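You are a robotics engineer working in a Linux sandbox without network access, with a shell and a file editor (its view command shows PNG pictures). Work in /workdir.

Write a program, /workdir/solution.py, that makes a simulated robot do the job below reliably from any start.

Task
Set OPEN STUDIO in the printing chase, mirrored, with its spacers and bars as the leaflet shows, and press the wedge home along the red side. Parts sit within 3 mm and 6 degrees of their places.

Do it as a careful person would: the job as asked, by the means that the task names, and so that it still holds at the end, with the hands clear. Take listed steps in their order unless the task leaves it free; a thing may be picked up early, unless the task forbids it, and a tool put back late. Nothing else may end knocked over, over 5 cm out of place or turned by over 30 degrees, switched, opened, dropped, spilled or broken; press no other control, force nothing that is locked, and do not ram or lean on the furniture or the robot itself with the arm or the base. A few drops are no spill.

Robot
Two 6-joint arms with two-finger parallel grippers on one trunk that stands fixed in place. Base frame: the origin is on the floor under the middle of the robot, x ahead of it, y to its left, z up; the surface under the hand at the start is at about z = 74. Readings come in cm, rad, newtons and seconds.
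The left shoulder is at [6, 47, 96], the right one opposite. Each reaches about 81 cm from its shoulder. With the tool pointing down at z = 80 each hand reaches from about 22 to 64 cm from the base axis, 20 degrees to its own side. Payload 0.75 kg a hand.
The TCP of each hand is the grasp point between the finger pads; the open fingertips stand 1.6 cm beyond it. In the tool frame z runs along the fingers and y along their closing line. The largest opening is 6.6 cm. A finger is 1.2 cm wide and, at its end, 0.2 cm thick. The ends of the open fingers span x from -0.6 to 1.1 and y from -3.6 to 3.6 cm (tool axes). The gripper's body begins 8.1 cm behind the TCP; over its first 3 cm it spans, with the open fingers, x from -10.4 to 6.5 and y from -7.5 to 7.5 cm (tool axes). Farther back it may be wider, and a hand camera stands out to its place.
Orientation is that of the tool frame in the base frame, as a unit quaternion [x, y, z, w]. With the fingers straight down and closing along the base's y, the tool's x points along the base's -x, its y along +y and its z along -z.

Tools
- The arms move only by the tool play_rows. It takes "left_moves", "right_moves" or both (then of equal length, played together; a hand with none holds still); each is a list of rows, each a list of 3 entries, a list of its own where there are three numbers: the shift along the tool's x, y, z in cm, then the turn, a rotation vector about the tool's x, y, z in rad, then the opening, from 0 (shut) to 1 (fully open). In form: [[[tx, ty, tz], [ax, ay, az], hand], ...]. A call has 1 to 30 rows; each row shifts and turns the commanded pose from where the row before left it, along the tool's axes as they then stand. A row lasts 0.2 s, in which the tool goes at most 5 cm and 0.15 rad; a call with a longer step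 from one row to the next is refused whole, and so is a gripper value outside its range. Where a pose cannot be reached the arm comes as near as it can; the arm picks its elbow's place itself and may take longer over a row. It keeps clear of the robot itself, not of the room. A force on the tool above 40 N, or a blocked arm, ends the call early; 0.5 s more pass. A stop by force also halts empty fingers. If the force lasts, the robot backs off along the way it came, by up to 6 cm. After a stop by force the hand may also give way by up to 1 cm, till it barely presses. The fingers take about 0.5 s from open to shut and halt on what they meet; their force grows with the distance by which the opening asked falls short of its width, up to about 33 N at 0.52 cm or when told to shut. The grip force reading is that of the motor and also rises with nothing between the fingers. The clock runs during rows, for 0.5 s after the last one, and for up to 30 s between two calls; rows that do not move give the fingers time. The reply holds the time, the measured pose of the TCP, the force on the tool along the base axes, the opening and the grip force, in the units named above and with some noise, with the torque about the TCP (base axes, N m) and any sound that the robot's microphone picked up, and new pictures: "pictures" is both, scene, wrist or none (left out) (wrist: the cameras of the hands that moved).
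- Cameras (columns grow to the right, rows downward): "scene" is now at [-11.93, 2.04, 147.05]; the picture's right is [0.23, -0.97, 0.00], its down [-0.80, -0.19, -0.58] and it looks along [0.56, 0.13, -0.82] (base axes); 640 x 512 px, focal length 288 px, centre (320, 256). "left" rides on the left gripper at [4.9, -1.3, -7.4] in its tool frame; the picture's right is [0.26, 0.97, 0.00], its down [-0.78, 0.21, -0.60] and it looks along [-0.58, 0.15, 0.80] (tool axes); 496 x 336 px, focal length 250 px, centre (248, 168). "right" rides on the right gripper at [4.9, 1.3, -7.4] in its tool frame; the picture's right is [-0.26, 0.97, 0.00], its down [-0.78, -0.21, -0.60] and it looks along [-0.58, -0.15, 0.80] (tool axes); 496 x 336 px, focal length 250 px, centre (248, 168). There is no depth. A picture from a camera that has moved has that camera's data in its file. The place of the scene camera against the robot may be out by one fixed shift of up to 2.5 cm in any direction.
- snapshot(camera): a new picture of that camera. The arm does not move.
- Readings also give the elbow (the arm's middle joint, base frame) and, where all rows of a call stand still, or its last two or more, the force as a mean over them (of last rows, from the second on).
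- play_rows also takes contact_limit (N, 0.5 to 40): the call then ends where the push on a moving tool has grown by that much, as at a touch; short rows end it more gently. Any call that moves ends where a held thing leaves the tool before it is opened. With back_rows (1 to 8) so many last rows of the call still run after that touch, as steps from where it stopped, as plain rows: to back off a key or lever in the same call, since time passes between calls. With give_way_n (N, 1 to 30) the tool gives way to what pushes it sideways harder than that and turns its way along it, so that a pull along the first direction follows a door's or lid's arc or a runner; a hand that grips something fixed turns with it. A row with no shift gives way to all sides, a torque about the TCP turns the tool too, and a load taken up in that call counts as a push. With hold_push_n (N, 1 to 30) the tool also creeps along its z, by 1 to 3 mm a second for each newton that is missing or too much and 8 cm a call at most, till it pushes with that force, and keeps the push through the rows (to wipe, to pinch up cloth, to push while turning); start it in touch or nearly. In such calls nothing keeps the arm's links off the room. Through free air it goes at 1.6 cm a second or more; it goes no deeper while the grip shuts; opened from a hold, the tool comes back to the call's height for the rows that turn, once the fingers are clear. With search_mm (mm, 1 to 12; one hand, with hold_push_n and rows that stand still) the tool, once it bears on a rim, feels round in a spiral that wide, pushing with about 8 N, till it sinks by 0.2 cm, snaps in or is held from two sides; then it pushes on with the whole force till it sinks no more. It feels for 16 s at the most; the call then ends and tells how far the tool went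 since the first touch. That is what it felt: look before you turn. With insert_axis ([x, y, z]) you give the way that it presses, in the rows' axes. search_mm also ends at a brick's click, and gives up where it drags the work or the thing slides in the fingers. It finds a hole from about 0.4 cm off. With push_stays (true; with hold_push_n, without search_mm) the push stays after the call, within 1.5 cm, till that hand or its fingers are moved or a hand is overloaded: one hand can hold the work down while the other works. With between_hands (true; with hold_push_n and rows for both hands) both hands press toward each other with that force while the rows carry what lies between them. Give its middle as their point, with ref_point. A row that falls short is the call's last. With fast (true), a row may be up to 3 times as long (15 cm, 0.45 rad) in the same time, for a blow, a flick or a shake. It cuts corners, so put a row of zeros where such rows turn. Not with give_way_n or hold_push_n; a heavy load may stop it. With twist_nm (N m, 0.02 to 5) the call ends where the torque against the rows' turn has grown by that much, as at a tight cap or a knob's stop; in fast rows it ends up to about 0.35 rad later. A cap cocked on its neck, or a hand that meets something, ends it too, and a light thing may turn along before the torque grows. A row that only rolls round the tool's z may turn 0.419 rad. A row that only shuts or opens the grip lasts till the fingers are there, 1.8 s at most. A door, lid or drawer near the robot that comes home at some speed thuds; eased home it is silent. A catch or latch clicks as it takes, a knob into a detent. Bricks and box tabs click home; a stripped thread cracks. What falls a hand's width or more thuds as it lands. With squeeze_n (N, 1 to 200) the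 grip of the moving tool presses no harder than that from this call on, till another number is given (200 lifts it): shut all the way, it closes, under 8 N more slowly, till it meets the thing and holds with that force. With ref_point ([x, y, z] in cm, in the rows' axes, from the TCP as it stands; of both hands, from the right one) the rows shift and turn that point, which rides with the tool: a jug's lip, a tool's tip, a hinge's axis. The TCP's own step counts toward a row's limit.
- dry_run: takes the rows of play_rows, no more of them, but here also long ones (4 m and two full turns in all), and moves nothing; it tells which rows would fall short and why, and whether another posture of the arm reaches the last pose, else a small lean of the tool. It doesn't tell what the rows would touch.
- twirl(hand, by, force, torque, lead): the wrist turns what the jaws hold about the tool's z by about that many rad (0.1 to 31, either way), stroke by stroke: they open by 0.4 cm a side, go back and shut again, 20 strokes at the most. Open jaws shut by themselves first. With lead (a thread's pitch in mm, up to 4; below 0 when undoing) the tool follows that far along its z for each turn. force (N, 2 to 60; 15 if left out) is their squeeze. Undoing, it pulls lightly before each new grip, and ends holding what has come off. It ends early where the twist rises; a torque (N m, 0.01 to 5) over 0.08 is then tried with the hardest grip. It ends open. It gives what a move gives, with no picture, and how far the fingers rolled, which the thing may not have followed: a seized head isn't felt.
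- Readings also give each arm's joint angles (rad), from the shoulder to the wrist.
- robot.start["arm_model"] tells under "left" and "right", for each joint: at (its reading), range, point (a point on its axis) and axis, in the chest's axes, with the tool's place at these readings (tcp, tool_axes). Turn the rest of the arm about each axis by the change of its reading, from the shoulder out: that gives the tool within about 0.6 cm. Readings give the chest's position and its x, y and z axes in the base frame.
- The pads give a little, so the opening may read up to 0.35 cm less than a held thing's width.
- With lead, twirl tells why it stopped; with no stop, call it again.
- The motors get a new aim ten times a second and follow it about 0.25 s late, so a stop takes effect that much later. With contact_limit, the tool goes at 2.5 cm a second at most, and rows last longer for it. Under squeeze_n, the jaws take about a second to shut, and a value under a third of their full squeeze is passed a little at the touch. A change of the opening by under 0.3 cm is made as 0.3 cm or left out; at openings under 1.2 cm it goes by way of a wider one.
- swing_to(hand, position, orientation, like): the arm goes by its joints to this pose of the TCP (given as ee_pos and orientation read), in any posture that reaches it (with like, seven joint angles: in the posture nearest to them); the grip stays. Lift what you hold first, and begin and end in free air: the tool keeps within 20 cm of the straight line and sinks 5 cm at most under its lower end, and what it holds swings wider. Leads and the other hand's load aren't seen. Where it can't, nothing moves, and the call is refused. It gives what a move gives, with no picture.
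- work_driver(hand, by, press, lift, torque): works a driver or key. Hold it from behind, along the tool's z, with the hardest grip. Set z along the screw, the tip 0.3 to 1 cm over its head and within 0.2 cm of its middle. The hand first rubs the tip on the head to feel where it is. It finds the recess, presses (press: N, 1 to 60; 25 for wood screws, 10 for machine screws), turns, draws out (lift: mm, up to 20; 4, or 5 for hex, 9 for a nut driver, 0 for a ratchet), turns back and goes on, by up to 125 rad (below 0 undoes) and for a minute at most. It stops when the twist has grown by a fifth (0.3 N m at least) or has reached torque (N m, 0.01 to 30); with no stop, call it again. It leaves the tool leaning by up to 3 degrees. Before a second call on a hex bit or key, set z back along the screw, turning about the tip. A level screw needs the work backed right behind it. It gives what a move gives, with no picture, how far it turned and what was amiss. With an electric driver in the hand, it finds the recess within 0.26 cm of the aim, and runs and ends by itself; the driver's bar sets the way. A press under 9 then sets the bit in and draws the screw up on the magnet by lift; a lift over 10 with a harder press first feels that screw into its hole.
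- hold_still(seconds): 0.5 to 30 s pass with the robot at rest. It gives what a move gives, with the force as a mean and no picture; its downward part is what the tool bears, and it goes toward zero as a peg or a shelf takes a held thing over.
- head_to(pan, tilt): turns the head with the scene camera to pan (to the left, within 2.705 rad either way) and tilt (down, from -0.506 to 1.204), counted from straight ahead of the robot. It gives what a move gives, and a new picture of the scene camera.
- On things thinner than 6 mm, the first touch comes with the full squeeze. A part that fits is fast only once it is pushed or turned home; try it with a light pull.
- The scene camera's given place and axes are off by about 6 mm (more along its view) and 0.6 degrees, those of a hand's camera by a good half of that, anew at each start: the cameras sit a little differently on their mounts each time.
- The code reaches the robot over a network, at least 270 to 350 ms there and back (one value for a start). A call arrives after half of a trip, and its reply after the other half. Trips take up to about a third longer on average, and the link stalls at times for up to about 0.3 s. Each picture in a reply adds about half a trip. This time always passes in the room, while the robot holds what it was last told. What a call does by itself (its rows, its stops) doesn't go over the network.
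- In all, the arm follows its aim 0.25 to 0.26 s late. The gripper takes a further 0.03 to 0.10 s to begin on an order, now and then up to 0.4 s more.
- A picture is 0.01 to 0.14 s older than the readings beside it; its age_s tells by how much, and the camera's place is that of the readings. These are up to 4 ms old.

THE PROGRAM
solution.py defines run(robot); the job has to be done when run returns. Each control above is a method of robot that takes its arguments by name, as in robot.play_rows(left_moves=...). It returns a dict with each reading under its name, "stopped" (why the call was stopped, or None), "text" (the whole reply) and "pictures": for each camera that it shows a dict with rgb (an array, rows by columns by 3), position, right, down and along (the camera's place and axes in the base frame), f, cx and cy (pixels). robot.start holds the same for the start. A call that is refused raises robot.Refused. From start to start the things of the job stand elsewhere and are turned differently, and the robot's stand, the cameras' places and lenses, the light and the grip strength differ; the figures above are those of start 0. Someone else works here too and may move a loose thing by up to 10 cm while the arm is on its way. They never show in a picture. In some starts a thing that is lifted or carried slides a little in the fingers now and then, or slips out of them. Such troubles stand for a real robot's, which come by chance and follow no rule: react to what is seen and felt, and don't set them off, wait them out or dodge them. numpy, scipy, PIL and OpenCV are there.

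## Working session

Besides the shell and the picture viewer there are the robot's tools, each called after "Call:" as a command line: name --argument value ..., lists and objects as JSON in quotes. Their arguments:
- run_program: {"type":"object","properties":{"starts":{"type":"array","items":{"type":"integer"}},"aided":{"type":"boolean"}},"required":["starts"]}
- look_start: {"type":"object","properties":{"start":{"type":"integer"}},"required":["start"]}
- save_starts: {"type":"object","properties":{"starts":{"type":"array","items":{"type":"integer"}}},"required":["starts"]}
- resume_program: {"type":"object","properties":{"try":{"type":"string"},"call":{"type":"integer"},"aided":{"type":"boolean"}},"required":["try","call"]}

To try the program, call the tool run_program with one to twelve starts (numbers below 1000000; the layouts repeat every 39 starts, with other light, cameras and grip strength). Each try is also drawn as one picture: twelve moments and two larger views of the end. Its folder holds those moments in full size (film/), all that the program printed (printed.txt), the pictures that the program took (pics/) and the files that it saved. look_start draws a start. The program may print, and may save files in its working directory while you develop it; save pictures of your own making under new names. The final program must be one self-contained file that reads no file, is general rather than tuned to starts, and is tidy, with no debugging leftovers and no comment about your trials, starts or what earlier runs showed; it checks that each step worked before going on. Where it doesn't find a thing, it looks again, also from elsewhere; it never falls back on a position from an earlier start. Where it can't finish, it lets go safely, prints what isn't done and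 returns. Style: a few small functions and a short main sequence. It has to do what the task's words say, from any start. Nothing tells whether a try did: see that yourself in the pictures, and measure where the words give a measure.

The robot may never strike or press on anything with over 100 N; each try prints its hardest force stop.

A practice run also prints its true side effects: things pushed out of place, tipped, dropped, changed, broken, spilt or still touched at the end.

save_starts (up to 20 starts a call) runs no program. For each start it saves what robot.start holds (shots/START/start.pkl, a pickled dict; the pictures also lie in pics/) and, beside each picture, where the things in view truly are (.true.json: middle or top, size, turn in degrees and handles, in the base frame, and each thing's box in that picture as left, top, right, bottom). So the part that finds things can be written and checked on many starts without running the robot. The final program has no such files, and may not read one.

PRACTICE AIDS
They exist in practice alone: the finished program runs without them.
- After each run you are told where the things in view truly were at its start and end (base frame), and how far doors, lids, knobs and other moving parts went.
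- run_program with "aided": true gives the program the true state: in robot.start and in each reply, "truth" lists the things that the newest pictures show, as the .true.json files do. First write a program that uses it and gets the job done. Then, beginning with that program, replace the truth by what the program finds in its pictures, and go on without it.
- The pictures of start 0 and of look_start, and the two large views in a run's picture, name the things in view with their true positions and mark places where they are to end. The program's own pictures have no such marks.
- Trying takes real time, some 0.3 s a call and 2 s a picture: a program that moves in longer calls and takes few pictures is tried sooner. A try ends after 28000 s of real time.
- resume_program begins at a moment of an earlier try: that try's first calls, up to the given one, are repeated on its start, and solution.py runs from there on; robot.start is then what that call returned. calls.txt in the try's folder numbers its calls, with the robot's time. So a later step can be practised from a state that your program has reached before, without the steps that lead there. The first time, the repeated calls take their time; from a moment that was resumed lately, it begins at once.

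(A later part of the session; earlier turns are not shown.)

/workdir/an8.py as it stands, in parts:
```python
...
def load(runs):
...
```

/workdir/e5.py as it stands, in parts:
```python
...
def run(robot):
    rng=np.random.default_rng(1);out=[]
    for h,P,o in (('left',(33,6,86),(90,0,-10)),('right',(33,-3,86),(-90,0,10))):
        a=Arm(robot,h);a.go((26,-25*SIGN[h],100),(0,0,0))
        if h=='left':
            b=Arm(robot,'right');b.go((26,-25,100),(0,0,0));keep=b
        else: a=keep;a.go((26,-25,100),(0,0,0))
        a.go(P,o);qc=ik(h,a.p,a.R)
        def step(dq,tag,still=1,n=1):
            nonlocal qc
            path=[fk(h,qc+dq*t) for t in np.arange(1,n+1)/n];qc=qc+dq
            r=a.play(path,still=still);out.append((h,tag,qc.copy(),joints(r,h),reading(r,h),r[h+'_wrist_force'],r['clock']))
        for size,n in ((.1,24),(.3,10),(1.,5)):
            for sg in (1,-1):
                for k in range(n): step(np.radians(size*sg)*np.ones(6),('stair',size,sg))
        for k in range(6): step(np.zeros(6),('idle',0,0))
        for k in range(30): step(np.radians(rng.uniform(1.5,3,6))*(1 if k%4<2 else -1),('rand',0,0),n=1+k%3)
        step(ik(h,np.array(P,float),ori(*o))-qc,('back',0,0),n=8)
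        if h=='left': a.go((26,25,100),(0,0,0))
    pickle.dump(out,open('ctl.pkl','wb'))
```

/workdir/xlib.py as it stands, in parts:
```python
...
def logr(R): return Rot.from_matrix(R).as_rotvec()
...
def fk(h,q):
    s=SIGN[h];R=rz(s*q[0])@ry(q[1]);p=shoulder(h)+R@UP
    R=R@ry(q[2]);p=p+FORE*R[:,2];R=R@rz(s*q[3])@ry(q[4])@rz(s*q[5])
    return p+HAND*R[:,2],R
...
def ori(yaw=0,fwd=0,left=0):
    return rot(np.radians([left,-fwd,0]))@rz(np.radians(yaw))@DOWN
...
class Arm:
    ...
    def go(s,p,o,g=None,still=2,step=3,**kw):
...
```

Call:
run_program --starts '[0,5]' --aided true

```text
start 0: the program crashed; ended at 278 s after 216 calls; force stops 0; side effects: none; picture: runs/009_start0/film.png
truly, at the start (base frame, cm): printing chase middle [52.2, 4.0, 74.8], turned -90.0 degrees; metal spacer middle [46.2, -11.7, 75.6], turned 0.0 degrees; letter o block middle [55.9, 27.0, 76.0], turned -90.0 degrees; letter p block middle [39.8, 17.9, 75.2], turned 123.0 degrees; letter e block middle [55.9, 20.5, 76.0], turned -90.0 degrees; letter n block middle [43.5, 36.7, 75.6], turned 96.0 degrees; metal spacer middle [42.8, -19.7, 74.9], turned 58.0 degrees; spacing bar middle [58.4, -15.7, 75.6], turned -90.0 degrees; letter s block middle [36.4, 30.4, 75.2], turned -32.0 degrees; letter t block middle [66.3, 28.6, 75.2], turned 96.0 degrees; letter u block middle [48.5, 24.2, 76.0], turned -90.0 degrees; letter d block middle [53.8, 43.2, 75.2], turned 140.0 degrees; letter i block middle [55.9, 23.6, 76.0], turned -90.0 degrees; letter o block middle [48.5, 20.5, 76.0], turned -90.0 degrees; spacing bar middle [54.3, -15.7, 75.6], turned -90.0 degrees; locking wedge middle [50.3, -15.7, 76.1], turned -90.0 degrees
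truly, at the end (base frame, cm): printing chase middle [52.2, 4.0, 74.8], turned -90.0 degrees; metal spacer middle [46.2, -11.7, 75.6], turned 0.0 degrees; letter o block middle [55.9, 27.0, 76.0], turned -90.0 degrees; letter p block middle [39.8, 17.9, 75.2], turned 123.0 degrees; letter e block middle [55.9, 20.5, 76.0], turned -90.0 degrees; letter n block middle [43.5, 36.7, 75.6], turned 96.0 degrees; metal spacer middle [42.8, -19.7, 74.9], turned 58.0 degrees; spacing bar middle [58.4, -15.7, 75.6], turned -90.0 degrees; letter s block middle [36.4, 30.4, 75.2], turned -32.0 degrees; letter t block middle [66.3, 28.6, 75.2], turned 96.0 degrees; letter u block middle [48.5, 24.2, 76.0], turned -90.0 degrees; letter d block middle [53.8, 43.2, 75.2], turned 140.0 degrees; letter i block middle [55.9, 23.6, 76.0], turned -90.0 degrees; letter o block middle [48.5, 20.5, 76.0], turned -90.0 degrees; spacing bar middle [54.3, -15.7, 75.6], turned -90.0 degrees; locking wedge middle [50.3, -15.7, 76.1], turned -90.0 degrees
!! None [('right hand out of reach, approached as far as the arm can', "row 1 (row 1: the arm would meet the robot's body; short by 0.6 cm and 0.017 rad)")]
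!! None [('right hand out of reach, approached as far as the arm can', "row 1 (row 1: the arm would meet the robot's body; short by 0.6 cm and 0.017 rad)")]
!! None [('right hand out of reach, approached as far as the arm can', "row 1 (row 1: the arm would meet the robot's body; short by 2.1 cm and 0.052 rad)")]
!! None [('right hand out of reach, approached as far as the arm can', "row 1 (row 1: the arm would meet the robot's body; short by 2.1 cm and 0.052 rad)")]
!! None [('right hand out of reach, approached as far as the arm can', "row 3 (row 3: the arm would meet the robot's body; short by 1.4 cm and 0.035 rad)")]
Traceback (most recent call last):
  File "solution.py", line 82, in run
    for k in range(30): step(np.radians(rng.uniform(1.5,3,6))*(1 if k%4<2 else -1),('rand',0,0),n=1+k%3)
                        ~~~~^^^^^^^^^^^^^^^^^^^^^^^^^^^^^^^^^^^^^^^^^^^^^^^^^^^^^^^^^^^^^^^^^^^^^^^^^^^^
  File "solution.py", line 77, in step
    r=a.play(path,still=still);out.append((h,tag,qc.copy(),joints(r,h),reading(r,h),r[h+'_wrist_force'],r['clock']))
  File "solution.py", line 41, in play
    r=s.robot.play_rows(**{s.h+'_moves':rows},**kw)
Refused: row 1 steps farther than a row can; nothing moved

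start 5: the program crashed; ended at 292 s after 216 calls; force stops 0; side effects: none; picture: runs/009_start5/film.png
truly, at the start (base frame, cm): printing chase middle [52.2, 4.0, 74.8], turned -90.0 degrees; metal spacer middle [45.7, -9.4, 75.6], turned 95.0 degrees; letter o block middle [67.1, 32.9, 75.2], turned 34.0 degrees; letter p block middle [40.4, 18.5, 75.2], turned 119.0 degrees; letter e block middle [55.9, 20.5, 76.0], turned -90.0 degrees; letter n block middle [40.3, 40.3, 75.2], turned 89.0 degrees; metal spacer middle [45.3, -23.6, 75.6], turned 18.0 degrees; spacing bar middle [65.4, -22.7, 75.3], turned -26.0 degrees; letter s block middle [33.9, 19.0, 75.2], turned -61.0 degrees; letter t block middle [55.9, 16.8, 76.0], turned -90.0 degrees; letter u block middle [48.5, 24.2, 76.0], turned -90.0 degrees; letter d block middle [55.1, 38.2, 75.7], turned 58.0 degrees; letter i block middle [55.9, 26.3, 76.0], turned -54.0 degrees; letter o block middle [48.5, 20.5, 76.0], turned -90.0 degrees; spacing bar middle [54.3, -15.7, 75.6], turned -90.0 degrees; locking wedge middle [50.3, -15.7, 76.1], turned -90.0 degrees
truly, at the end (base frame, cm): printing chase middle [52.2, 4.0, 74.8], turned -90.0 degrees; metal spacer middle [45.7, -9.4, 75.6], turned 95.0 degrees; letter o block middle [67.1, 32.9, 75.2], turned 34.0 degrees; letter p block middle [40.4, 18.5, 75.2], turned 119.0 degrees; letter e block middle [55.9, 20.5, 76.0], turned -90.0 degrees; letter n block middle [40.3, 40.3, 75.2], turned 89.0 degrees; spacing bar middle [65.4, -22.7, 75.3], turned -26.0 degrees; letter s block middle [33.9, 19.0, 75.2], turned -61.0 degrees; letter t block middle [55.9, 16.8, 76.0], turned -90.0 degrees; letter u block middle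 [48.5, 24.2, 76.0], turned -90.0 degrees; letter d block middle [55.1, 38.2, 75.7], turned 58.0 degrees; letter i block middle [55.9, 26.3, 76.0], turned -54.0 degrees; letter o block middle [48.5, 20.5, 76.0], turned -90.0 degrees; spacing bar middle [54.3, -15.7, 75.6], turned -90.0 degrees; locking wedge middle [50.3, -15.7, 76.1], turned -90.0 degrees; furniture board middle [52.2, -15.7, 74.4], turned -90.0 degrees
!! None [('right hand out of reach, approached as far as the arm can', "row 1 (row 1: the arm would meet the robot's body; short by 0.6 cm and 0.017 rad)")]
!! None [('right hand out of reach, approached as far as the arm can', "row 1 (row 1: the arm would meet the robot's body; short by 0.6 cm and 0.017 rad)")]
!! None [('right hand out of reach, approached as far as the arm can', "row 1 (row 1: the arm would meet the robot's body; short by 2.1 cm and 0.052 rad)")]
!! None [('right hand out of reach, approached as far as the arm can', "row 1 (row 1: the arm would meet the robot's body; short by 2.1 cm and 0.052 rad)")]
!! None [('right hand out of reach, approached as far as the arm can', "row 3 (row 3: the arm would meet the robot's body; short by 1.4 cm and 0.035 rad)")]
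Traceback (most recent call last):
  File "solution.py", line 82, in run
    for k in range(30): step(np.radians(rng.uniform(1.5,3,6))*(1 if k%4<2 else -1),('rand',0,0),n=1+k%3)
                        ~~~~^^^^^^^^^^^^^^^^^^^^^^^^^^^^^^^^^^^^^^^^^^^^^^^^^^^^^^^^^^^^^^^^^^^^^^^^^^^^
  File "solution.py", line 77, in step
    r=a.play(path,still=still);out.append((h,tag,qc.copy(),joints(r,h),reading(r,h),r[h+'_wrist_force'],r['clock']))
  File "solution.py", line 41, in play
    r=s.robot.play_rows(**{s.h+'_moves':rows},**kw)
Refused: row 1 steps farther than a row can; nothing moved
```

```bash
cd /workdir && python3 - <<'E'
s=open('e5.py').read()
s=s.replace("        for k in range(30): step(np.radians(rng.uniform(1.5,3,6))*(1 if k%4<2 else -1),('rand',0,0),n=1+k%3)",
"        q0=qc.copy()\n        for k in range(30): step(q0+np.radians([1,.7,.7,1,1,1]*rng.uniform(-2.,2.,6))-qc,('rand',0,0),n=2+k%3)")
s=s.replace("    pickle.dump(out","""    dry=[]
    a.go((30,-10,90),(0,0,0))
    for z in (76,80,85,90):
        for o in ((0,0,0),(90,0,0),(-90,0,0),(-150,0,0),(0,40,0),(-150,40,0),(-90,40,0)):
            R=ori(*o);P=[(np.array([36,-20,z]),ori(o[0]/2,o[1],0)),(np.array([36,-20,z]),R),(np.array([10,-20,z]),R)];p0,R0=a.p,a.R;rows=[]
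            for p,R in P: rows.append([(R0.T@(p-p0)).tolist(),logr(R0.T@R).tolist(),1]);p0,R0=p,R
            r=robot.dry_run(right_moves=rows);dry.append((z,o,r['text']))
    pickle.dump(dry,open('dry.pkl','wb'))
    pickle.dump(out""").replace("(33,6,86)","(37,6,86)").replace("(33,-3,86)","(37,-3,86)")
open('e5.py','w').write(s)
E
cat xlib.py e5.py > solution.py
```

```text
(no output)
```

Call:
run_program --starts '[0,5]' --aided true

```text
start 0: the program ran to its end; ended at 335 s after 266 calls; force stops 0; side effects: none; picture: runs/010_start0/film.png
truly, at the start (base frame, cm): printing chase middle [52.2, 4.0, 74.8], turned -90.0 degrees; metal spacer middle [46.2, -11.7, 75.6], turned 0.0 degrees; letter o block middle [55.9, 27.0, 76.0], turned -90.0 degrees; letter p block middle [39.8, 17.9, 75.2], turned 123.0 degrees; letter e block middle [55.9, 20.5, 76.0], turned -90.0 degrees; letter n block middle [43.5, 36.7, 75.6], turned 96.0 degrees; metal spacer middle [42.8, -19.7, 74.9], turned 58.0 degrees; spacing bar middle [58.4, -15.7, 75.6], turned -90.0 degrees; letter s block middle [36.4, 30.4, 75.2], turned -32.0 degrees; letter t block middle [66.3, 28.6, 75.2], turned 96.0 degrees; letter u block middle [48.5, 24.2, 76.0], turned -90.0 degrees; letter d block middle [53.8, 43.2, 75.2], turned 140.0 degrees; letter i block middle [55.9, 23.6, 76.0], turned -90.0 degrees; letter o block middle [48.5, 20.5, 76.0], turned -90.0 degrees; spacing bar middle [54.3, -15.7, 75.6], turned -90.0 degrees; locking wedge middle [50.3, -15.7, 76.1], turned -90.0 degrees
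truly, at the end (base frame, cm): printing chase middle [52.2, 4.0, 74.8], turned -90.0 degrees; metal spacer middle [46.2, -11.7, 75.6], turned 0.0 degrees; letter o block middle [55.9, 27.0, 76.0], turned -90.0 degrees; letter p block middle [39.8, 17.9, 75.2], turned 123.0 degrees; letter e block middle [55.9, 20.5, 76.0], turned -90.0 degrees; letter n block middle [43.5, 36.7, 75.6], turned 96.0 degrees; metal spacer middle [42.8, -19.7, 74.9], turned 58.0 degrees; spacing bar middle [58.4, -15.7, 75.6], turned -90.0 degrees; letter s block middle [36.4, 30.4, 75.2], turned -32.0 degrees; letter t block middle [66.3, 28.6, 75.2], turned 96.0 degrees; letter u block middle [48.5, 24.2, 76.0], turned -90.0 degrees; letter d block middle [53.8, 43.2, 75.2], turned 140.0 degrees; letter i block middle [55.9, 23.6, 76.0], turned -90.0 degrees; letter o block middle [48.5, 20.5, 76.0], turned -90.0 degrees; spacing bar middle [54.3, -15.7, 75.6], turned -90.0 degrees; locking wedge middle [50.3, -15.7, 76.1], turned -90.0 degrees
!! None [('right hand out of reach, approached as far as the arm can', "row 1 (row 1: the arm would meet the robot's body; short by 1.5 cm and 0.035 rad)")]

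start 5: the program ran to its end; ended at 352 s after 266 calls; force stops 0; side effects: none; picture: runs/010_start5/film.png
truly, at the start (base frame, cm): printing chase middle [52.2, 4.0, 74.8], turned -90.0 degrees; metal spacer middle [45.7, -9.4, 75.6], turned 95.0 degrees; letter o block middle [67.1, 32.9, 75.2], turned 34.0 degrees; letter p block middle [40.4, 18.5, 75.2], turned 119.0 degrees; letter e block middle [55.9, 20.5, 76.0], turned -90.0 degrees; letter n block middle [40.3, 40.3, 75.2], turned 89.0 degrees; metal spacer middle [45.3, -23.6, 75.6], turned 18.0 degrees; spacing bar middle [65.4, -22.7, 75.3], turned -26.0 degrees; letter s block middle [33.9, 19.0, 75.2], turned -61.0 degrees; letter t block middle [55.9, 16.8, 76.0], turned -90.0 degrees; letter u block middle [48.5, 24.2, 76.0], turned -90.0 degrees; letter d block middle [55.1, 38.2, 75.7], turned 58.0 degrees; letter i block middle [55.9, 26.3, 76.0], turned -54.0 degrees; letter o block middle [48.5, 20.5, 76.0], turned -90.0 degrees; spacing bar middle [54.3, -15.7, 75.6], turned -90.0 degrees; locking wedge middle [50.3, -15.7, 76.1], turned -90.0 degrees
truly, at the end (base frame, cm): printing chase middle [52.2, 4.0, 74.8], turned -90.0 degrees; metal spacer middle [45.7, -9.4, 75.6], turned 95.0 degrees; letter o block middle [67.1, 32.9, 75.2], turned 34.0 degrees; letter p block middle [40.4, 18.5, 75.2], turned 119.0 degrees; letter e block middle [55.9, 20.5, 76.0], turned -90.0 degrees; letter n block middle [40.3, 40.3, 75.2], turned 89.0 degrees; metal spacer middle [45.3, -23.6, 75.6], turned 18.0 degrees; spacing bar middle [65.4, -22.7, 75.3], turned -26.0 degrees; letter s block middle [33.9, 19.0, 75.2], turned -61.0 degrees; letter t block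 middle [55.9, 16.8, 76.0], turned -90.0 degrees; letter u block middle [48.5, 24.2, 76.0], turned -90.0 degrees; letter d block middle [55.1, 38.2, 75.7], turned 58.0 degrees; letter i block middle [55.9, 26.3, 76.0], turned -54.0 degrees; letter o block middle [48.5, 20.5, 76.0], turned -90.0 degrees; spacing bar middle [54.3, -15.7, 75.6], turned -90.0 degrees; locking wedge middle [50.3, -15.7, 76.1], turned -90.0 degrees
!! None [('right hand out of reach, approached as far as the arm can', "row 1 (row 1: the arm would meet the robot's body; short by 1.8 cm and 0.052 rad)")]
```

```bash
cd /workdir && cat > an10.py <<'E'
import pickle,numpy as np,cv2,re
from xlib import *
for z,o,t in pickle.load(open('runs/010_start0/dry.pkl','rb')): print(z,o,t[:330].replace('\n',' ').replace("the arm would meet the robot's body","BODY"))
im=np.full((6*150,1500,3),255,np.uint8)
for run,col in (('010_start0',(0,0,255)),('010_start5',(255,0,0))):
    D=pickle.load(open(f'runs/{run}/ctl.pkl','rb'))
    e=np.degrees([d[2]-d[3] for d in D])
    for j in range(6):
        for y in (-1,0,1): cv2.line(im,(0,75+150*j-y*45),(1500,75+150*j-y*45),(200,200,200) if y else (0,0,0))
        cv2.polylines(im,[np.c_[np.arange(len(e))*6.4,75+150*j-e[:,j]*45].astype(np.int32)],False,col,1,cv2.LINE_AA)
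cv2.imwrite('v/a.png',im)
E
python3 an10.py
```

```text
76 (0, 0, 0) right hand would fall short: row 3 (row 3: BODY; short by 20.4 cm and 0.0 rad; no clear posture reaches the last pose from here)
76 (90, 0, 0) right hand would fall short: row 3 (row 3: BODY; short by 21.3 cm and 0.0 rad; no clear posture reaches the last pose from here)
76 (-90, 0, 0) right hand would fall short: row 3 (row 3: BODY; short by 21.3 cm and 0.0 rad; no clear posture reaches the last pose from here)
76 (-150, 0, 0) right hand would fall short: row 3 (row 3: BODY; short by 24.9 cm and 0.0 rad; no clear posture reaches the last pose from here)
76 (0, 40, 0) right hand would fall short: row 1, 2, 3 (row 1: joint 6 at its end (1 is at the shoulder); short by 4.3 cm and 0.157 rad; no clear posture reaches the last pose from here)
76 (-150, 40, 0) right hand would fall short: row 1, 2, 3 (row 1: joint 6 at its end (1 is at the shoulder); short by 9.2 cm and 0.716 rad; no clear posture reaches the last pose from here)
76 (-90, 40, 0) right hand would fall short: row 1, 2, 3 (row 1: joint 6 at its end (1 is at the shoulder); short by 7.9 cm and 0.454 rad; no clear posture reaches the last pose from here)
80 (0, 0, 0) right hand would fall short: row 3 (row 3: BODY; short by 20.0 cm and 0.0 rad; no clear posture reaches the last pose from here)
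80 (90, 0, 0) right hand would fall short: row 3 (row 3: BODY; short by 21.4 cm and 0.0 rad; no clear posture reaches the last pose from here)
80 (-90, 0, 0) right hand would fall short: row 3 (row 3: BODY; short by 21.4 cm and 0.0 rad; no clear posture reaches the last pose from here)
80 (-150, 0, 0) right hand would fall short: row 3 (row 3: joint 6 at its end (1 is at the shoulder); short by 21.6 cm and 0.017 rad; no clear posture reaches the last pose from here)
80 (0, 40, 0) right hand would fall short: row 1, 2, 3 (row 1: joint 6 at its end (1 is at the shoulder); short by 2.0 cm and 0.087 rad; no clear posture reaches the last pose from here)
80 (-150, 40, 0) right hand would fall short: row 1, 2, 3 (row 1: joint 6 at its end (1 is at the shoulder); short by 6.8 cm and 0.628 rad; no clear posture reaches the last pose from here)
80 (-90, 40, 0) right hand would fall short: row 1, 2, 3 (row 1: joint 6 at its end (1 is at the shoulder); short by 5.6 cm and 0.367 rad; no clear posture reaches the last pose from here)
85 (0, 0, 0) right hand would fall short: row 3 (row 3: BODY; short by 16.0 cm and 0.0 rad; no clear posture reaches the last pose from here)
85 (90, 0, 0) right hand would fall short: row 3 (row 3: BODY; short by 19.3 cm and 0.0 rad; no clear posture reaches the last pose from here)
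85 (-90, 0, 0) right hand would fall short: row 3 (row 3: BODY; short by 19.1 cm and 0.0 rad; no clear posture reaches the last pose from here)
85 (-150, 0, 0) right hand would fall short: row 3 (row 3: joint 6 at its end (1 is at the shoulder); short by 25.1 cm and 0.017 rad; no clear posture reaches the last pose from here)
85 (0, 40, 0) right hand would fall short: row 3 (row 3: BODY; short by 24.4 cm and 0.0 rad; no clear posture reaches the last pose from here)
85 (-150, 40, 0) right hand would fall short: row 1, 2, 3 (row 1: joint 6 at its end (1 is at the shoulder); short by 4.3 cm and 0.489 rad; no clear posture reaches the last pose from here)
85 (-90, 40, 0) right hand would fall short: row 1, 2, 3 (row 1: joint 6 at its end (1 is at the shoulder); short by 3.0 cm and 0.244 rad; no clear posture reaches the last pose from here)
90 (0, 0, 0) right hand would fall short: row 3 (row 3: BODY; short by 12.7 cm and 0.0 rad; no clear posture reaches the last pose from here)
90 (90, 0, 0) right hand would fall short: row 3 (row 3: BODY; short by 3.0 cm and 0.0 rad; no clear posture reaches the last pose from here)
90 (-90, 0, 0) right hand would fall short: row 3 (row 3: BODY; short by 10.2 cm and 0.0 rad; no clear posture reaches the last pose from here)
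90 (-150, 0, 0) right hand would fall short: row 3 (row 3: joint 6 at its end (1 is at the shoulder); short by 26.2 cm and 0.0 rad; no clear posture reaches the last pose from here)
90 (0, 40, 0) right hand would fall short: row 3 (row 3: BODY; short by 17.1 cm and 0.0 rad; no clear posture reaches the last pose from here)
90 (-150, 40, 0) right hand would fall short: row 1, 2, 3 (row 1: joint 6 at its end (1 is at the shoulder); short by 2.3 cm and 0.279 rad; no clear posture reaches the last pose from here)
90 (-90, 40, 0) right hand would fall short: row 1, 2, 3 (row 1: joint 6 at its end (1 is at the shoulder); short by 0.4 cm and 0.035 rad; no clear posture reaches the last pose from here)
```

View /workdir/v/a.png

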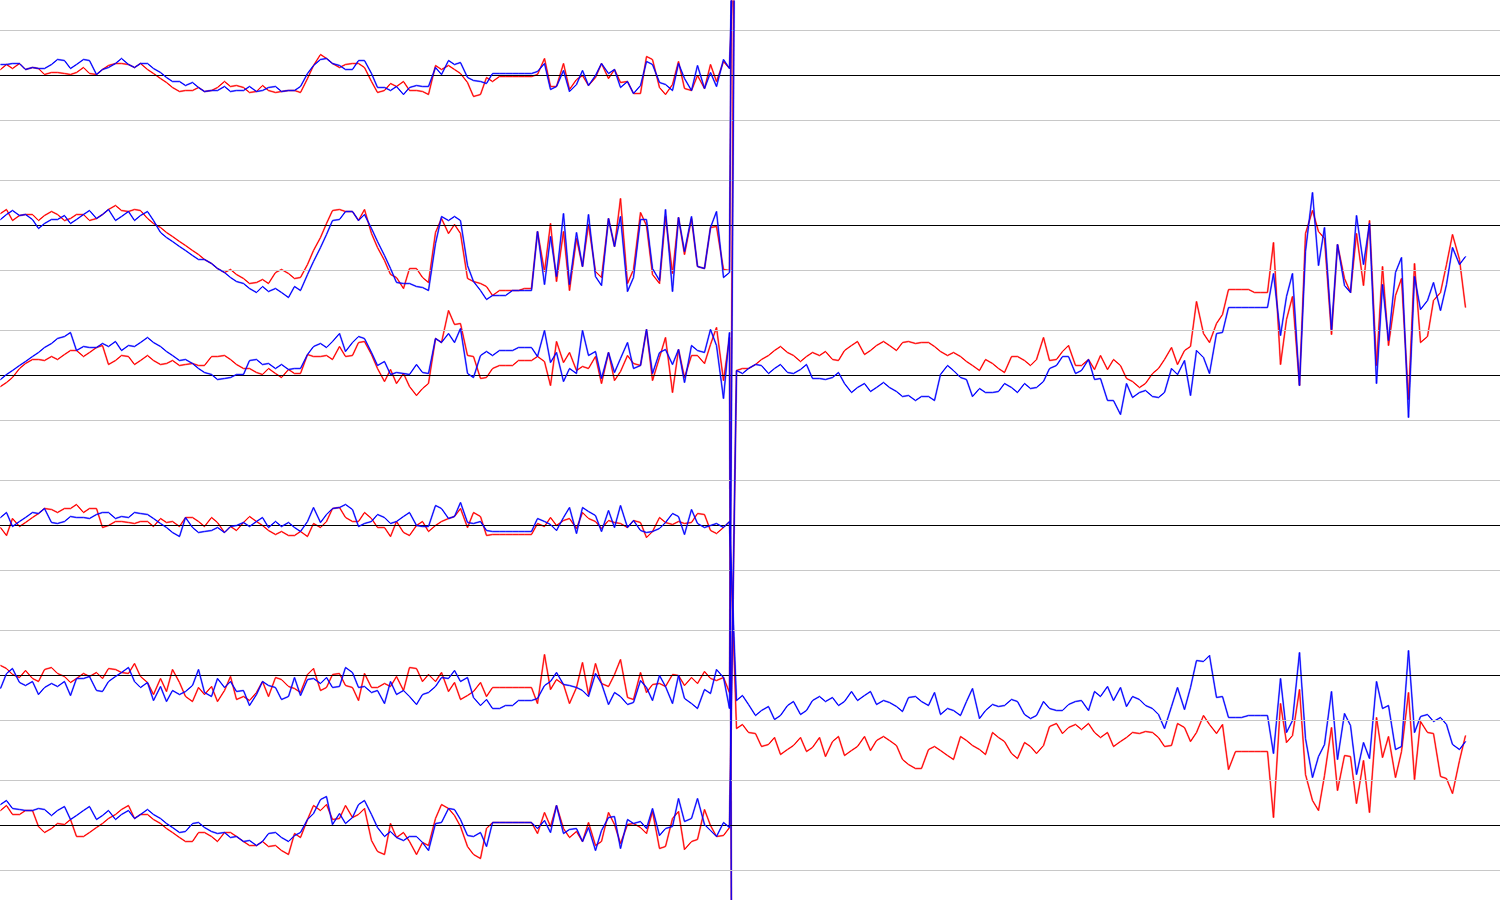

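```bash
mkdir -p /workdir/src && cd /workdir && cat > src/p1_geom.py <<'E'
"""Set OPEN STUDIO in a printing chase with two arms and their hand cameras.

Lengths are in cm, angles in rad, and poses are 4x4 matrices in the base frame.  In the frame
of a part as it sits in the chase, x runs along the row, y away from the red side and z up.
"""
import itertools
from dataclasses import dataclass

import cv2
import numpy as np
from scipy.spatial.transform import Rotation

inv, norm, rad = np.linalg.inv, np.linalg.norm, np.radians
X, Y, Z = np.eye(3)
RANDOM = np.random.default_rng(0)


class Trouble(Exception):
    """A step did not work as planned."""


# ---------------------------------------------------------------- geometry

def shift(*offset):
    """Pose(s) of a pure shift, given as a vector, an array of vectors or three numbers."""
    offset = np.asarray(offset[0] if len(offset) == 1 else offset, float)
    pose = np.zeros(offset.shape[:-1] + (4, 4)) + np.eye(4)
    pose[..., :3, 3] = offset
    return pose


def turn(axis, angle=1.0):
    """Pose(s) of a pure turn by the rotation vector axis * angle."""
    vector = np.asarray(angle, float)[..., None] * axis
    pose = shift(np.zeros(vector.shape))
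    pose[..., :3, :3] = Rotation.from_rotvec(vector.reshape(-1, 3)).as_matrix().reshape(vector.shape + (3,))
    return pose


def apply(pose, points):
    """Points carried by a pose, or by each of several poses."""
    points = np.asarray(points, float)
    origin = pose[..., :3, 3] if points.ndim == 1 else pose[..., None, :3, 3]
    return points @ np.swapaxes(pose[..., :3, :3], -1, -2) + origin


def nudged(pose, twist):
    """The pose shifted by twist[:3] and turned about its own origin by twist[3:] (outer axes)."""
    result = turn(twist[..., 3:]) @ pose
    result[..., :3, 3] = pose[:3, 3] + twist[..., :3]
    return result


def twist_between(start, end):
    """The twist that nudges one pose into the other."""
    spin = Rotation.from_matrix(end[:3, :3] @ start[:3, :3].T).as_rotvec()
    return np.r_[end[:3, 3] - start[:3, 3], spin]


def lever(offset):
    """Matrix that turns a twist about a point into the same twist about the point + offset."""
    matrix = np.eye(6)
    matrix[:3, 3:] = np.cross(np.eye(3), offset).T
    return matrix


def heading(pose):
    return np.arctan2(pose[1, 0], pose[0, 0])


def grid(*axes):
    """All combinations of the given values, one in each row."""
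    return np.array(list(itertools.product(*axes)), float)


# ---------------------------------------------------------------- kinematics

SIDES = {"left": -1, "right": 1}
UPPER_ARM, FOREARM, HAND_LENGTH = np.array([5.955, 0, 30.0]), 30.0, 19.98
JOINT_MIN = np.array([-2.95, -1.7, 0.33, -2.95, 0.25, -2.92])
JOINT_MAX = np.array([2.95, 1.13, 2.75, 2.95, 2.1, 2.92])
DOWN = turn(Y, np.pi)


def shoulder(side):
    return np.array([6.0, -47.0 * side, 96.0])


def joint_frames(side, q):
    """Frames of the six joints and of the tool for the joint angles q (one set or several)."""
    links = (shoulder(side), 0 * Z, UPPER_ARM, FOREARM * Z, 0 * Z, 0 * Z)
    frames = [np.eye(4)]
    for joint, (link, axis) in enumerate(zip(links, joint_axes(side))):
        frames.append(frames[-1] @ shift(link) @ turn(axis, q[..., joint]))
    return frames[1:] + [frames[-1] @ shift(HAND_LENGTH * Z)]


def joint_axes(side):
    return side * Z, Y, Y, side * Z, Y, side * Z


def forward(side, q):
    return joint_frames(side, q)[-1]


def jacobian(side, q):
    """Twist of the tool for a unit change of each joint."""
    *frames, tool = joint_frames(side, q)
    axes = np.array([frame[:3, :3] @ axis for frame, axis in zip(frames, joint_axes(side))])
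    return np.c_[np.cross(axes, [tool[:3, 3] - frame[:3, 3] for frame in frames]), axes].T


def inverse(side, pose):
    """Joint angles, elbow up, for one tool pose or several; a stretched arm if out of reach."""
    x, y, z = np.moveaxis(pose[..., :3, 3] - HAND_LENGTH * pose[..., :3, 2] - shoulder(side), -1, 0)
    upper, crank = norm(UPPER_ARM), np.arctan2(UPPER_ARM[0], UPPER_ARM[2])
    bend = np.arccos(np.clip((x * x + y * y + z * z - upper ** 2 - FOREARM ** 2) / (2 * upper * FOREARM), -1, 1))
    swing = np.arctan2(y, x)
    pitch = np.arctan2(np.hypot(x, y), z) - np.arctan2(FOREARM * np.sin(bend), upper + FOREARM * np.cos(bend))
    wrist = turn(Y, -pitch - bend) @ turn(Z, -swing) @ pose
    return np.stack([side * swing, pitch - crank, bend + crank,
                     side * np.arctan2(wrist[..., 1, 2], wrist[..., 0, 2]),
                     np.arccos(np.clip(wrist[..., 2, 2], -1, 1)),
                     side * np.arctan2(wrist[..., 2, 1], -wrist[..., 2, 0])], -1)


def within_range(q):
    return ((q > JOINT_MIN) & (q < JOINT_MAX)).all(-1)
E
cat > e6.py <<'E'
import pickle
class Servo:
    def __init__(s,robot,name):
        s.robot,s.name,s.side=robot,name,SIDES[name];s.read(robot.start);s.cmd=s.q.copy();s.grip=1.
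        c=rad([0,-.5,.4,0,0,0]);w=rad([.27,.85,.35,.2,.28,.4]);s.lag=np.array([c-w,c+w]);s.log=[]
    def read(s,r): s.q=np.delete(r[s.name+'_joint angles'],2);s.r=r
    def drive(s,path,**kw):
        path=np.array(path);d=np.diff(np.vstack([s.q,path]),axis=0);sg=np.sign(d)*(abs(d)>1e-6)
        ff=s.lag.mean(0)+sg*(s.lag[1]-s.lag[0])/2
        cmds=np.vstack([s.cmd,s.q+ff[0],path+ff]);P=forward(s.side,cmds);rows=[]
        for a,b in zip(P,P[1:]):
            t=twist_between(np.eye(4),inv(a)@b);rows.append([t[:3].tolist(),t[3:].tolist(),s.grip])
        q0=s.q;r=s.robot.play_rows(**{s.name+'_moves':rows},**kw);s.cmd=cmds[-1];s.read(r)
        if r['stopped'] or any('reach' in k for k in r): print('!!',r['text'][:200])
        miss=(path[-1]-s.q)*abs(sg[-1])
        s.lag+=miss*(.45+.15*sg[-1]*np.array([[-1],[1]]))
        s.log.append((q0,path[-1],s.cmd,s.q,s.lag.copy()))
    def go(s,T):
        q=inverse(s.side,T);t=twist_between(forward(s.side,s.q),T)
        n=int(np.ceil(max(norm(t[:3])/2.5,abs(q-s.q).sum()/.1,1)))
        s.drive(s.q+(q-s.q)*np.arange(1,n+1)[:,None]/n)
    def err(s,T): return twist_between(forward(s.side,s.q),T)
    def trim(s,T,sub=True):
        W=np.array([1,1,1,5,5,5]);J=jacobian(s.side,s.q)*W[:,None];e=s.err(T)*W;best=None
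        for m in (grid(*[(0,1)]*6)[1:] if sub else [np.ones(6)]):
            dq=np.linalg.lstsq(J*m,e,rcond=None)[0]*m;c=norm(J@dq-e)**2+(norm(J*m)*.002)**2
            if best is None or c<best[0]: best=(c,dq)
        s.drive([s.q+best[1]])
def run(robot):
    rng=np.random.default_rng(1);out=[];A={n:Servo(robot,n) for n in SIDES}
    park=lambda a:a.go(shift(28,-25*a.side,100)@DOWN)
    for a in A.values(): park(a)
    for n,a in A.items():
        a.go(shift(32,-15*a.side,92)@turn(Z,-.8*a.side)@DOWN)
        for k in range(8):
            T=shift(rng.uniform(33,39),-a.side*rng.uniform(-2,10),86)@turn(X,a.side*rad(12))@turn(Z,-a.side*np.pi/2)@DOWN
            for tag,d in (('go',(0,0,0)),('down',(0,0,-2.)),('side',(0,-.5,0)),('far',(.5,0,0))):
                T=shift(d)@T;a.go(T);E=[a.err(T)]
                for i in range(3): a.trim(T,k%2==0);E.append(a.err(T))
                out.append((n,tag,k%2==0,np.array(E)))
        a.go(shift(32,-15*a.side,92)@turn(Z,-.8*a.side)@DOWN);park(a)
    pickle.dump((out,{n:a.log for n,a in A.items()}),open('ctl.pkl','wb'))
    a=A['right'];dry=[]
    for y in (0,-20,-45):
      for z in (76,82,88):
        for yaw,fwd in ((0,0),(-90,0),(-160,0),(-90,35)):
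            R=turn(Y,-rad(fwd))@turn(Z,rad(yaw))@DOWN
            P=[forward(1,a.cmd),shift(36,-20,90)@turn(Z,rad(yaw/2))@DOWN,shift(36,-20,85)@R,shift(45 if y<-30 else 36,y,z)@R,shift(10,y,z)@R];rows=[]
            for p,b in zip(P,P[1:]):
                t=twist_between(np.eye(4),inv(p)@b);rows.append([t[:3].tolist(),t[3:].tolist(),1])
            dry.append((y,z,yaw,fwd,robot.dry_run(right_moves=rows)['text']))
    pickle.dump(dry,open('dry.pkl','wb'))
E
cat src/p1_geom.py e6.py > solution.py; python3 -c "
import sys;sys.path.insert(0,'src')
from p1_geom import *
import xlib
q=np.array([.9,.3,1.2,.2,1.5,.8])
for h,s in SIDES.items():
    T=forward(s,q);print(abs(T[:3,3]-xlib.fk(h,q)[0]).max(),abs(inverse(s,T)-q).max(),abs(jacobian(s,q)[:,3]-twist_between(T,forward(s,q+1e-6*np.eye(6)[3]))/1e-6).max())
    for x,y in ((39,-2),(33,10)): print(inverse(s,shift(x,-s*y,86)@turn(X,s*rad(12))@turn(Z,-s*np.pi/2)@DOWN),inverse(s,shift(x,-s*y,86)@turn(X,-s*rad(12))@turn(Z,-s*np.pi/2)@DOWN))
print(lever(np.array([1,0,0.]))@[0,0,0,0,0,1])
"
```

```text
0.0 6.661338147750939e-16 9.748475060078476e-06
[0.94 0.84 0.94 0.13 1.2  2.47] [ 1.02  1.22  0.2  -0.12  1.9   2.56]
[0.88 0.4  1.73 0.18 0.86 2.35] [ 0.99  0.59  1.39 -0.12  1.34  2.6 ]
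0.0 6.661338147750939e-16 9.748475060078476e-06
[0.94 0.84 0.94 0.13 1.2  2.47] [ 1.02  1.22  0.2  -0.12  1.9   2.56]
[0.88 0.4  1.73 0.18 0.86 2.35] [ 0.99  0.59  1.39 -0.12  1.34  2.6 ]
[0. 1. 0. 0. 0. 1.]
```

Call:
run_program --starts '[0,5]' --aided true

```text
start 0: the program ran to its end; ended at 383 s after 300 calls; force stops 0; side effects: none; picture: runs/011_start0/film.png
truly, at the start (base frame, cm): printing chase middle [52.2, 4.0, 74.8], turned -90.0 degrees; metal spacer middle [46.2, -11.7, 75.6], turned 0.0 degrees; letter o block middle [55.9, 27.0, 76.0], turned -90.0 degrees; letter p block middle [39.8, 17.9, 75.2], turned 123.0 degrees; letter e block middle [55.9, 20.5, 76.0], turned -90.0 degrees; letter n block middle [43.5, 36.7, 75.6], turned 96.0 degrees; metal spacer middle [42.8, -19.7, 74.9], turned 58.0 degrees; spacing bar middle [58.4, -15.7, 75.6], turned -90.0 degrees; letter s block middle [36.4, 30.4, 75.2], turned -32.0 degrees; letter t block middle [66.3, 28.6, 75.2], turned 96.0 degrees; letter u block middle [48.5, 24.2, 76.0], turned -90.0 degrees; letter d block middle [53.8, 43.2, 75.2], turned 140.0 degrees; letter i block middle [55.9, 23.6, 76.0], turned -90.0 degrees; letter o block middle [48.5, 20.5, 76.0], turned -90.0 degrees; spacing bar middle [54.3, -15.7, 75.6], turned -90.0 degrees; locking wedge middle [50.3, -15.7, 76.1], turned -90.0 degrees
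truly, at the end (base frame, cm): printing chase middle [52.2, 4.0, 74.8], turned -90.0 degrees; metal spacer middle [46.2, -11.7, 75.6], turned 0.0 degrees; letter o block middle [55.9, 27.0, 76.0], turned -90.0 degrees; letter p block middle [39.8, 17.9, 75.2], turned 123.0 degrees; letter e block middle [55.9, 20.5, 76.0], turned -90.0 degrees; letter n block middle [43.5, 36.7, 75.6], turned 96.0 degrees; metal spacer middle [42.8, -19.7, 74.9], turned 58.0 degrees; spacing bar middle [58.4, -15.7, 75.6], turned -90.0 degrees; letter s block middle [36.4, 30.4, 75.2], turned -32.0 degrees; letter t block middle [66.3, 28.6, 75.2], turned 96.0 degrees; letter u block middle [48.5, 24.2, 76.0], turned -90.0 degrees; letter d block middle [53.8, 43.2, 75.2], turned 140.0 degrees; letter i block middle [55.9, 23.6, 76.0], turned -90.0 degrees; letter o block middle [48.5, 20.5, 76.0], turned -90.0 degrees; spacing bar middle [54.3, -15.7, 75.6], turned -90.0 degrees; locking wedge middle [50.3, -15.7, 76.1], turned -90.0 degrees

start 5: the program ran to its end; ended at 402 s after 300 calls; force stops 0; side effects: none; picture: runs/011_start5/film.png
truly, at the start (base frame, cm): printing chase middle [52.2, 4.0, 74.8], turned -90.0 degrees; metal spacer middle [45.7, -9.4, 75.6], turned 95.0 degrees; letter o block middle [67.1, 32.9, 75.2], turned 34.0 degrees; letter p block middle [40.4, 18.5, 75.2], turned 119.0 degrees; letter e block middle [55.9, 20.5, 76.0], turned -90.0 degrees; letter n block middle [40.3, 40.3, 75.2], turned 89.0 degrees; metal spacer middle [45.3, -23.6, 75.6], turned 18.0 degrees; spacing bar middle [65.4, -22.7, 75.3], turned -26.0 degrees; letter s block middle [33.9, 19.0, 75.2], turned -61.0 degrees; letter t block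 middle [55.9, 16.8, 76.0], turned -90.0 degrees; letter u block middle [48.5, 24.2, 76.0], turned -90.0 degrees; letter d block middle [55.1, 38.2, 75.7], turned 58.0 degrees; letter i block middle [55.9, 26.3, 76.0], turned -54.0 degrees; letter o block middle [48.5, 20.5, 76.0], turned -90.0 degrees; spacing bar middle [54.3, -15.7, 75.6], turned -90.0 degrees; locking wedge middle [50.3, -15.7, 76.1], turned -90.0 degrees
truly, at the end (base frame, cm): printing chase middle [52.2, 4.0, 74.8], turned -90.0 degrees; metal spacer middle [45.7, -9.4, 75.6], turned 95.0 degrees; letter o block middle [67.1, 32.9, 75.2], turned 34.0 degrees; letter p block middle [40.4, 18.5, 75.2], turned 119.0 degrees; letter e block middle [55.9, 20.5, 76.0], turned -90.0 degrees; letter n block middle [40.3, 40.3, 75.2], turned 89.0 degrees; metal spacer middle [45.3, -23.6, 75.6], turned 18.0 degrees; spacing bar middle [65.4, -22.7, 75.3], turned -26.0 degrees; letter s block middle [33.9, 19.0, 75.2], turned -61.0 degrees; letter t block middle [55.9, 16.8, 76.0], turned -90.0 degrees; letter u block middle [48.5, 24.2, 76.0], turned -90.0 degrees; letter d block middle [55.1, 38.2, 75.7], turned 58.0 degrees; letter i block middle [55.9, 26.3, 76.0], turned -54.0 degrees; letter o block middle [48.5, 20.5, 76.0], turned -90.0 degrees; spacing bar middle [54.3, -15.7, 75.6], turned -90.0 degrees; locking wedge middle [50.3, -15.7, 76.1], turned -90.0 degrees
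```

```bash
cd /workdir && cat > an11.py <<'E'
import pickle,numpy as np,sys
np.set_printoptions(precision=2,suppress=True,linewidth=200)
O=[];L=[]
for run in sys.argv[1:]:
    o,l=pickle.load(open(f'runs/{run}/ctl.pkl','rb'));O+=o;L+=list(l.values())
for tag in ('go','down','side','far'):
  for sub in (True,False):
    E=np.array([e for n,t,s,e in O if t==tag and s==sub])
    print(tag,sub,'rms xyz mm',[(10*np.sqrt((E[:,i,:3]**2).mean(0))).round(1).tolist() for i in range(4)],'deg',np.degrees(np.sqrt((E[:,:,3:]**2).sum(2).mean(0))))
for l in L:
    q0,qt,c,q,lag=[np.degrees(x) for x in zip(*l)];d=q-q0
    print('up  ',np.array([np.mean((c-q)[d[:,j]>.1,j]) for j in range(6)]),np.array([np.std((c-q)[d[:,j]>.1,j]) for j in range(6)]),'down',np.array([np.mean((c-q)[d[:,j]<-.1,j]) for j in range(6)]),np.array([np.std((c-q)[d[:,j]<-.1,j]) for j in range(6)]))
    m=(qt==q0);print('  unwanted',np.array([np.std(d[m[:,j],j]) for j in range(6)]),'miss',np.array([np.std((qt-q)[~m[:,j],j]) for j in range(6)]))
E
python3 an11.py 011_start0 011_start5; python3 -c "
import pickle,re
for y,z,yaw,f,t in pickle.load(open('/workdir/runs/011_start0/dry.pkl','rb')): print(y,z,yaw,f,t[28:120].replace(\"the arm would meet the robot's body\",'BODY'))"
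```

```text
go True rms xyz mm [[0.9, 1.3, 1.1], [0.8, 0.7, 1.1], [0.7, 0.7, 1.2], [0.5, 0.5, 0.7]] deg [0.35 0.51 0.56 0.62]
go False rms xyz mm [[1.1, 1.3, 1.6], [1.1, 0.8, 1.2], [0.7, 0.9, 1.2], [0.6, 0.8, 1.3]] deg [0.4  0.31 0.31 0.31]
down True rms xyz mm [[1.0, 1.4, 1.4], [0.5, 1.0, 1.3], [0.4, 0.8, 0.8], [0.5, 0.7, 1.0]] deg [0.35 0.45 0.47 0.43]
down False rms xyz mm [[0.9, 1.1, 1.9], [0.8, 0.8, 1.3], [0.9, 1.0, 1.3], [0.9, 1.0, 1.3]] deg [0.37 0.32 0.35 0.34]
side True rms xyz mm [[1.0, 1.0, 1.6], [0.9, 1.0, 1.1], [0.5, 0.7, 0.7], [0.6, 0.7, 0.6]] deg [0.34 0.45 0.53 0.52]
side False rms xyz mm [[0.7, 1.1, 1.3], [0.5, 0.6, 1.2], [0.7, 0.9, 0.9], [0.8, 0.8, 1.2]] deg [0.35 0.3  0.27 0.36]
far True rms xyz mm [[1.2, 0.9, 0.8], [0.6, 0.7, 0.9], [0.8, 1.0, 1.0], [0.5, 0.6, 0.9]] deg [0.25 0.35 0.61 0.48]
far False rms xyz mm [[1.0, 0.8, 1.1], [0.8, 0.7, 0.7], [0.6, 0.7, 0.9], [0.5, 0.7, 1.0]] deg [0.33 0.24 0.22 0.26]
up   [ 0.23  0.2   0.81  0.16 -0.14  0.1 ] [0.12 0.28 0.32 0.18 0.28 0.24] down [-0.32 -1.08 -0.01  0.11 -0.32 -0.4 ] [0.09 0.31 0.44 0.16 0.27 0.25]
  unwanted [0.   0.04 0.15 0.12 0.14 0.05] miss [0.1  0.2  0.31 0.17 0.27 0.25]
up   [ 0.22  0.23  0.62  0.07 -0.16  0.27] [0.11 0.29 0.38 0.23 0.28 0.27] down [-0.33 -1.03  0.1  -0.12 -0.22 -0.3 ] [0.13 0.53 0.36 0.17 0.33 0.2 ]
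  unwanted [0.03 0.05 0.12 0.11 0.32 0.05] miss [0.09 0.23 0.28 0.18 0.3  0.21]
up   [ 0.23 -0.03  0.85  0.2  -0.23  0.22] [0.12 0.34 0.33 0.19 0.29 0.17] down [-0.16 -1.07  0.06  0.04 -0.26 -0.19] [0.19 0.4  0.33 0.16 0.23 0.18]
  unwanted [0.02 0.04 0.07 0.11 0.17 0.04] miss [0.11 0.21 0.25 0.17 0.26 0.2 ]
up   [ 0.32  0.25  0.54  0.13 -0.04  0.41] [0.05 0.26 0.38 0.2  0.27 0.25] down [-0.16 -0.95 -0.05  0.07 -0.14 -0.12] [0.13 0.47 0.28 0.18 0.29 0.28]
  unwanted [0.   0.05 0.07 0.11 0.22 0.03] miss [0.09 0.23 0.28 0.18 0.29 0.25]
0 76 0 0  row 4 (row 4: BODY; short by 10.5 cm and 0.0 rad; no clear p
0 76 -90 0  row 4 (row 4: BODY; short by 13.5 cm and 0.0 rad; no clear p
0 76 -160 0  row 2, 3, 4 (row 2: joint 6 at its end (1 is at the shoulder); short by 1.6 cm and 0.436 ra
0 76 -90 35  row 2, 3, 4 (row 2: joint 6 at its end (1 is at the shoulder); short by 0.6 cm and 0.122 ra
0 82 0 0  row 4 (row 4: BODY; short by 8.6 cm and 0.0 rad; no clear po
0 82 -90 0  row 4 (row 4: BODY; short by 11.8 cm and 0.0 rad; no clear p
0 82 -160 0  row 2, 3, 4 (row 2: joint 6 at its end (1 is at the shoulder); short by 1.6 cm and 0.436 ra
0 82 -90 35  row 2, 3, 4 (row 2: joint 6 at its end (1 is at the shoulder); short by 0.6 cm and 0.122 ra
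0 88 0 0 
0 88 -90 0 
0 88 -160 0  row 2, 3, 4 (row 2: joint 6 at its end (1 is at the shoulder); short by 1.6 cm and 0.436 ra
0 88 -90 35  row 2, 3, 4 (row 2: joint 6 at its end (1 is at the shoulder); short by 0.6 cm and 0.122 ra
-20 76 0 0  row 4 (row 4: BODY; short by 13.0 cm and 0.0 rad; no clear p
-20 76 -90 0  row 4 (row 4: BODY; short by 13.4 cm and 0.0 rad; no clear p
-20 76 -160 0  row 2, 3, 4 (row 2: joint 6 at its end (1 is at the shoulder); short by 1.6 cm and 0.436 ra
-20 76 -90 35  row 2, 3, 4 (row 2: joint 6 at its end (1 is at the shoulder); short by 0.6 cm and 0.122 ra
-20 82 0 0  row 4 (row 4: BODY; short by 8.8 cm and 0.0 rad; no clear po
-20 82 -90 0  row 4 (row 4: BODY; short by 11.5 cm and 0.0 rad; no clear p
-20 82 -160 0  row 2, 3, 4 (row 2: joint 6 at its end (1 is at the shoulder); short by 1.6 cm and 0.436 ra
-20 82 -90 35  row 2, 3, 4 (row 2: joint 6 at its end (1 is at the shoulder); short by 0.6 cm and 0.122 ra
-20 88 0 0 
-20 88 -90 0 
-20 88 -160 0  row 2, 3, 4 (row 2: joint 6 at its end (1 is at the shoulder); short by 1.6 cm and 0.436 ra
-20 88 -90 35  row 2, 3, 4 (row 2: joint 6 at its end (1 is at the shoulder); short by 0.6 cm and 0.122 ra
-45 76 0 0  row 4 (row 4: BODY; short by 12.8 cm and 0.0 rad; no clear p
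-45 76 -90 0  row 4 (row 4: BODY; short by 14.7 cm and 0.0 rad; no clear p
-45 76 -160 0  row 2, 3, 4 (row 2: joint 6 at its end (1 is at the shoulder); short by 1.6 cm and 0.436 ra
-45 76 -90 35  row 2, 3, 4 (row 2: joint 6 at its end (1 is at the shoulder); short by 0.6 cm and 0.122 ra
-45 82 0 0  row 4 (row 4: BODY; short by 10.8 cm and 0.0 rad; no clear p
-45 82 -90 0  row 4 (row 4: BODY; short by 12.7 cm and 0.0 rad; no clear p
-45 82 -160 0  row 2, 3, 4 (row 2: joint 6 at its end (1 is at the shoulder); short by 1.6 cm and 0.436 ra
-45 82 -90 35  row 2, 3, 4 (row 2: joint 6 at its end (1 is at the shoulder); short by 0.6 cm and 0.122 ra
-45 88 0 0  row 4 (row 4: BODY; short by 7.4 cm and 0.0 rad; no clear po
-45 88 -90 0  row 4 (row 4: BODY; short by 10.6 cm and 0.0 rad; no clear p
-45 88 -160 0  row 2, 3, 4 (row 2: joint 6 at its end (1 is at the shoulder); short by 1.6 cm and 0.436 ra
-45 88 -90 35  row 2, 3, 4 (row 2: joint 6 at its end (1 is at the shoulder); short by 0.6 cm and 0.122 ra
```

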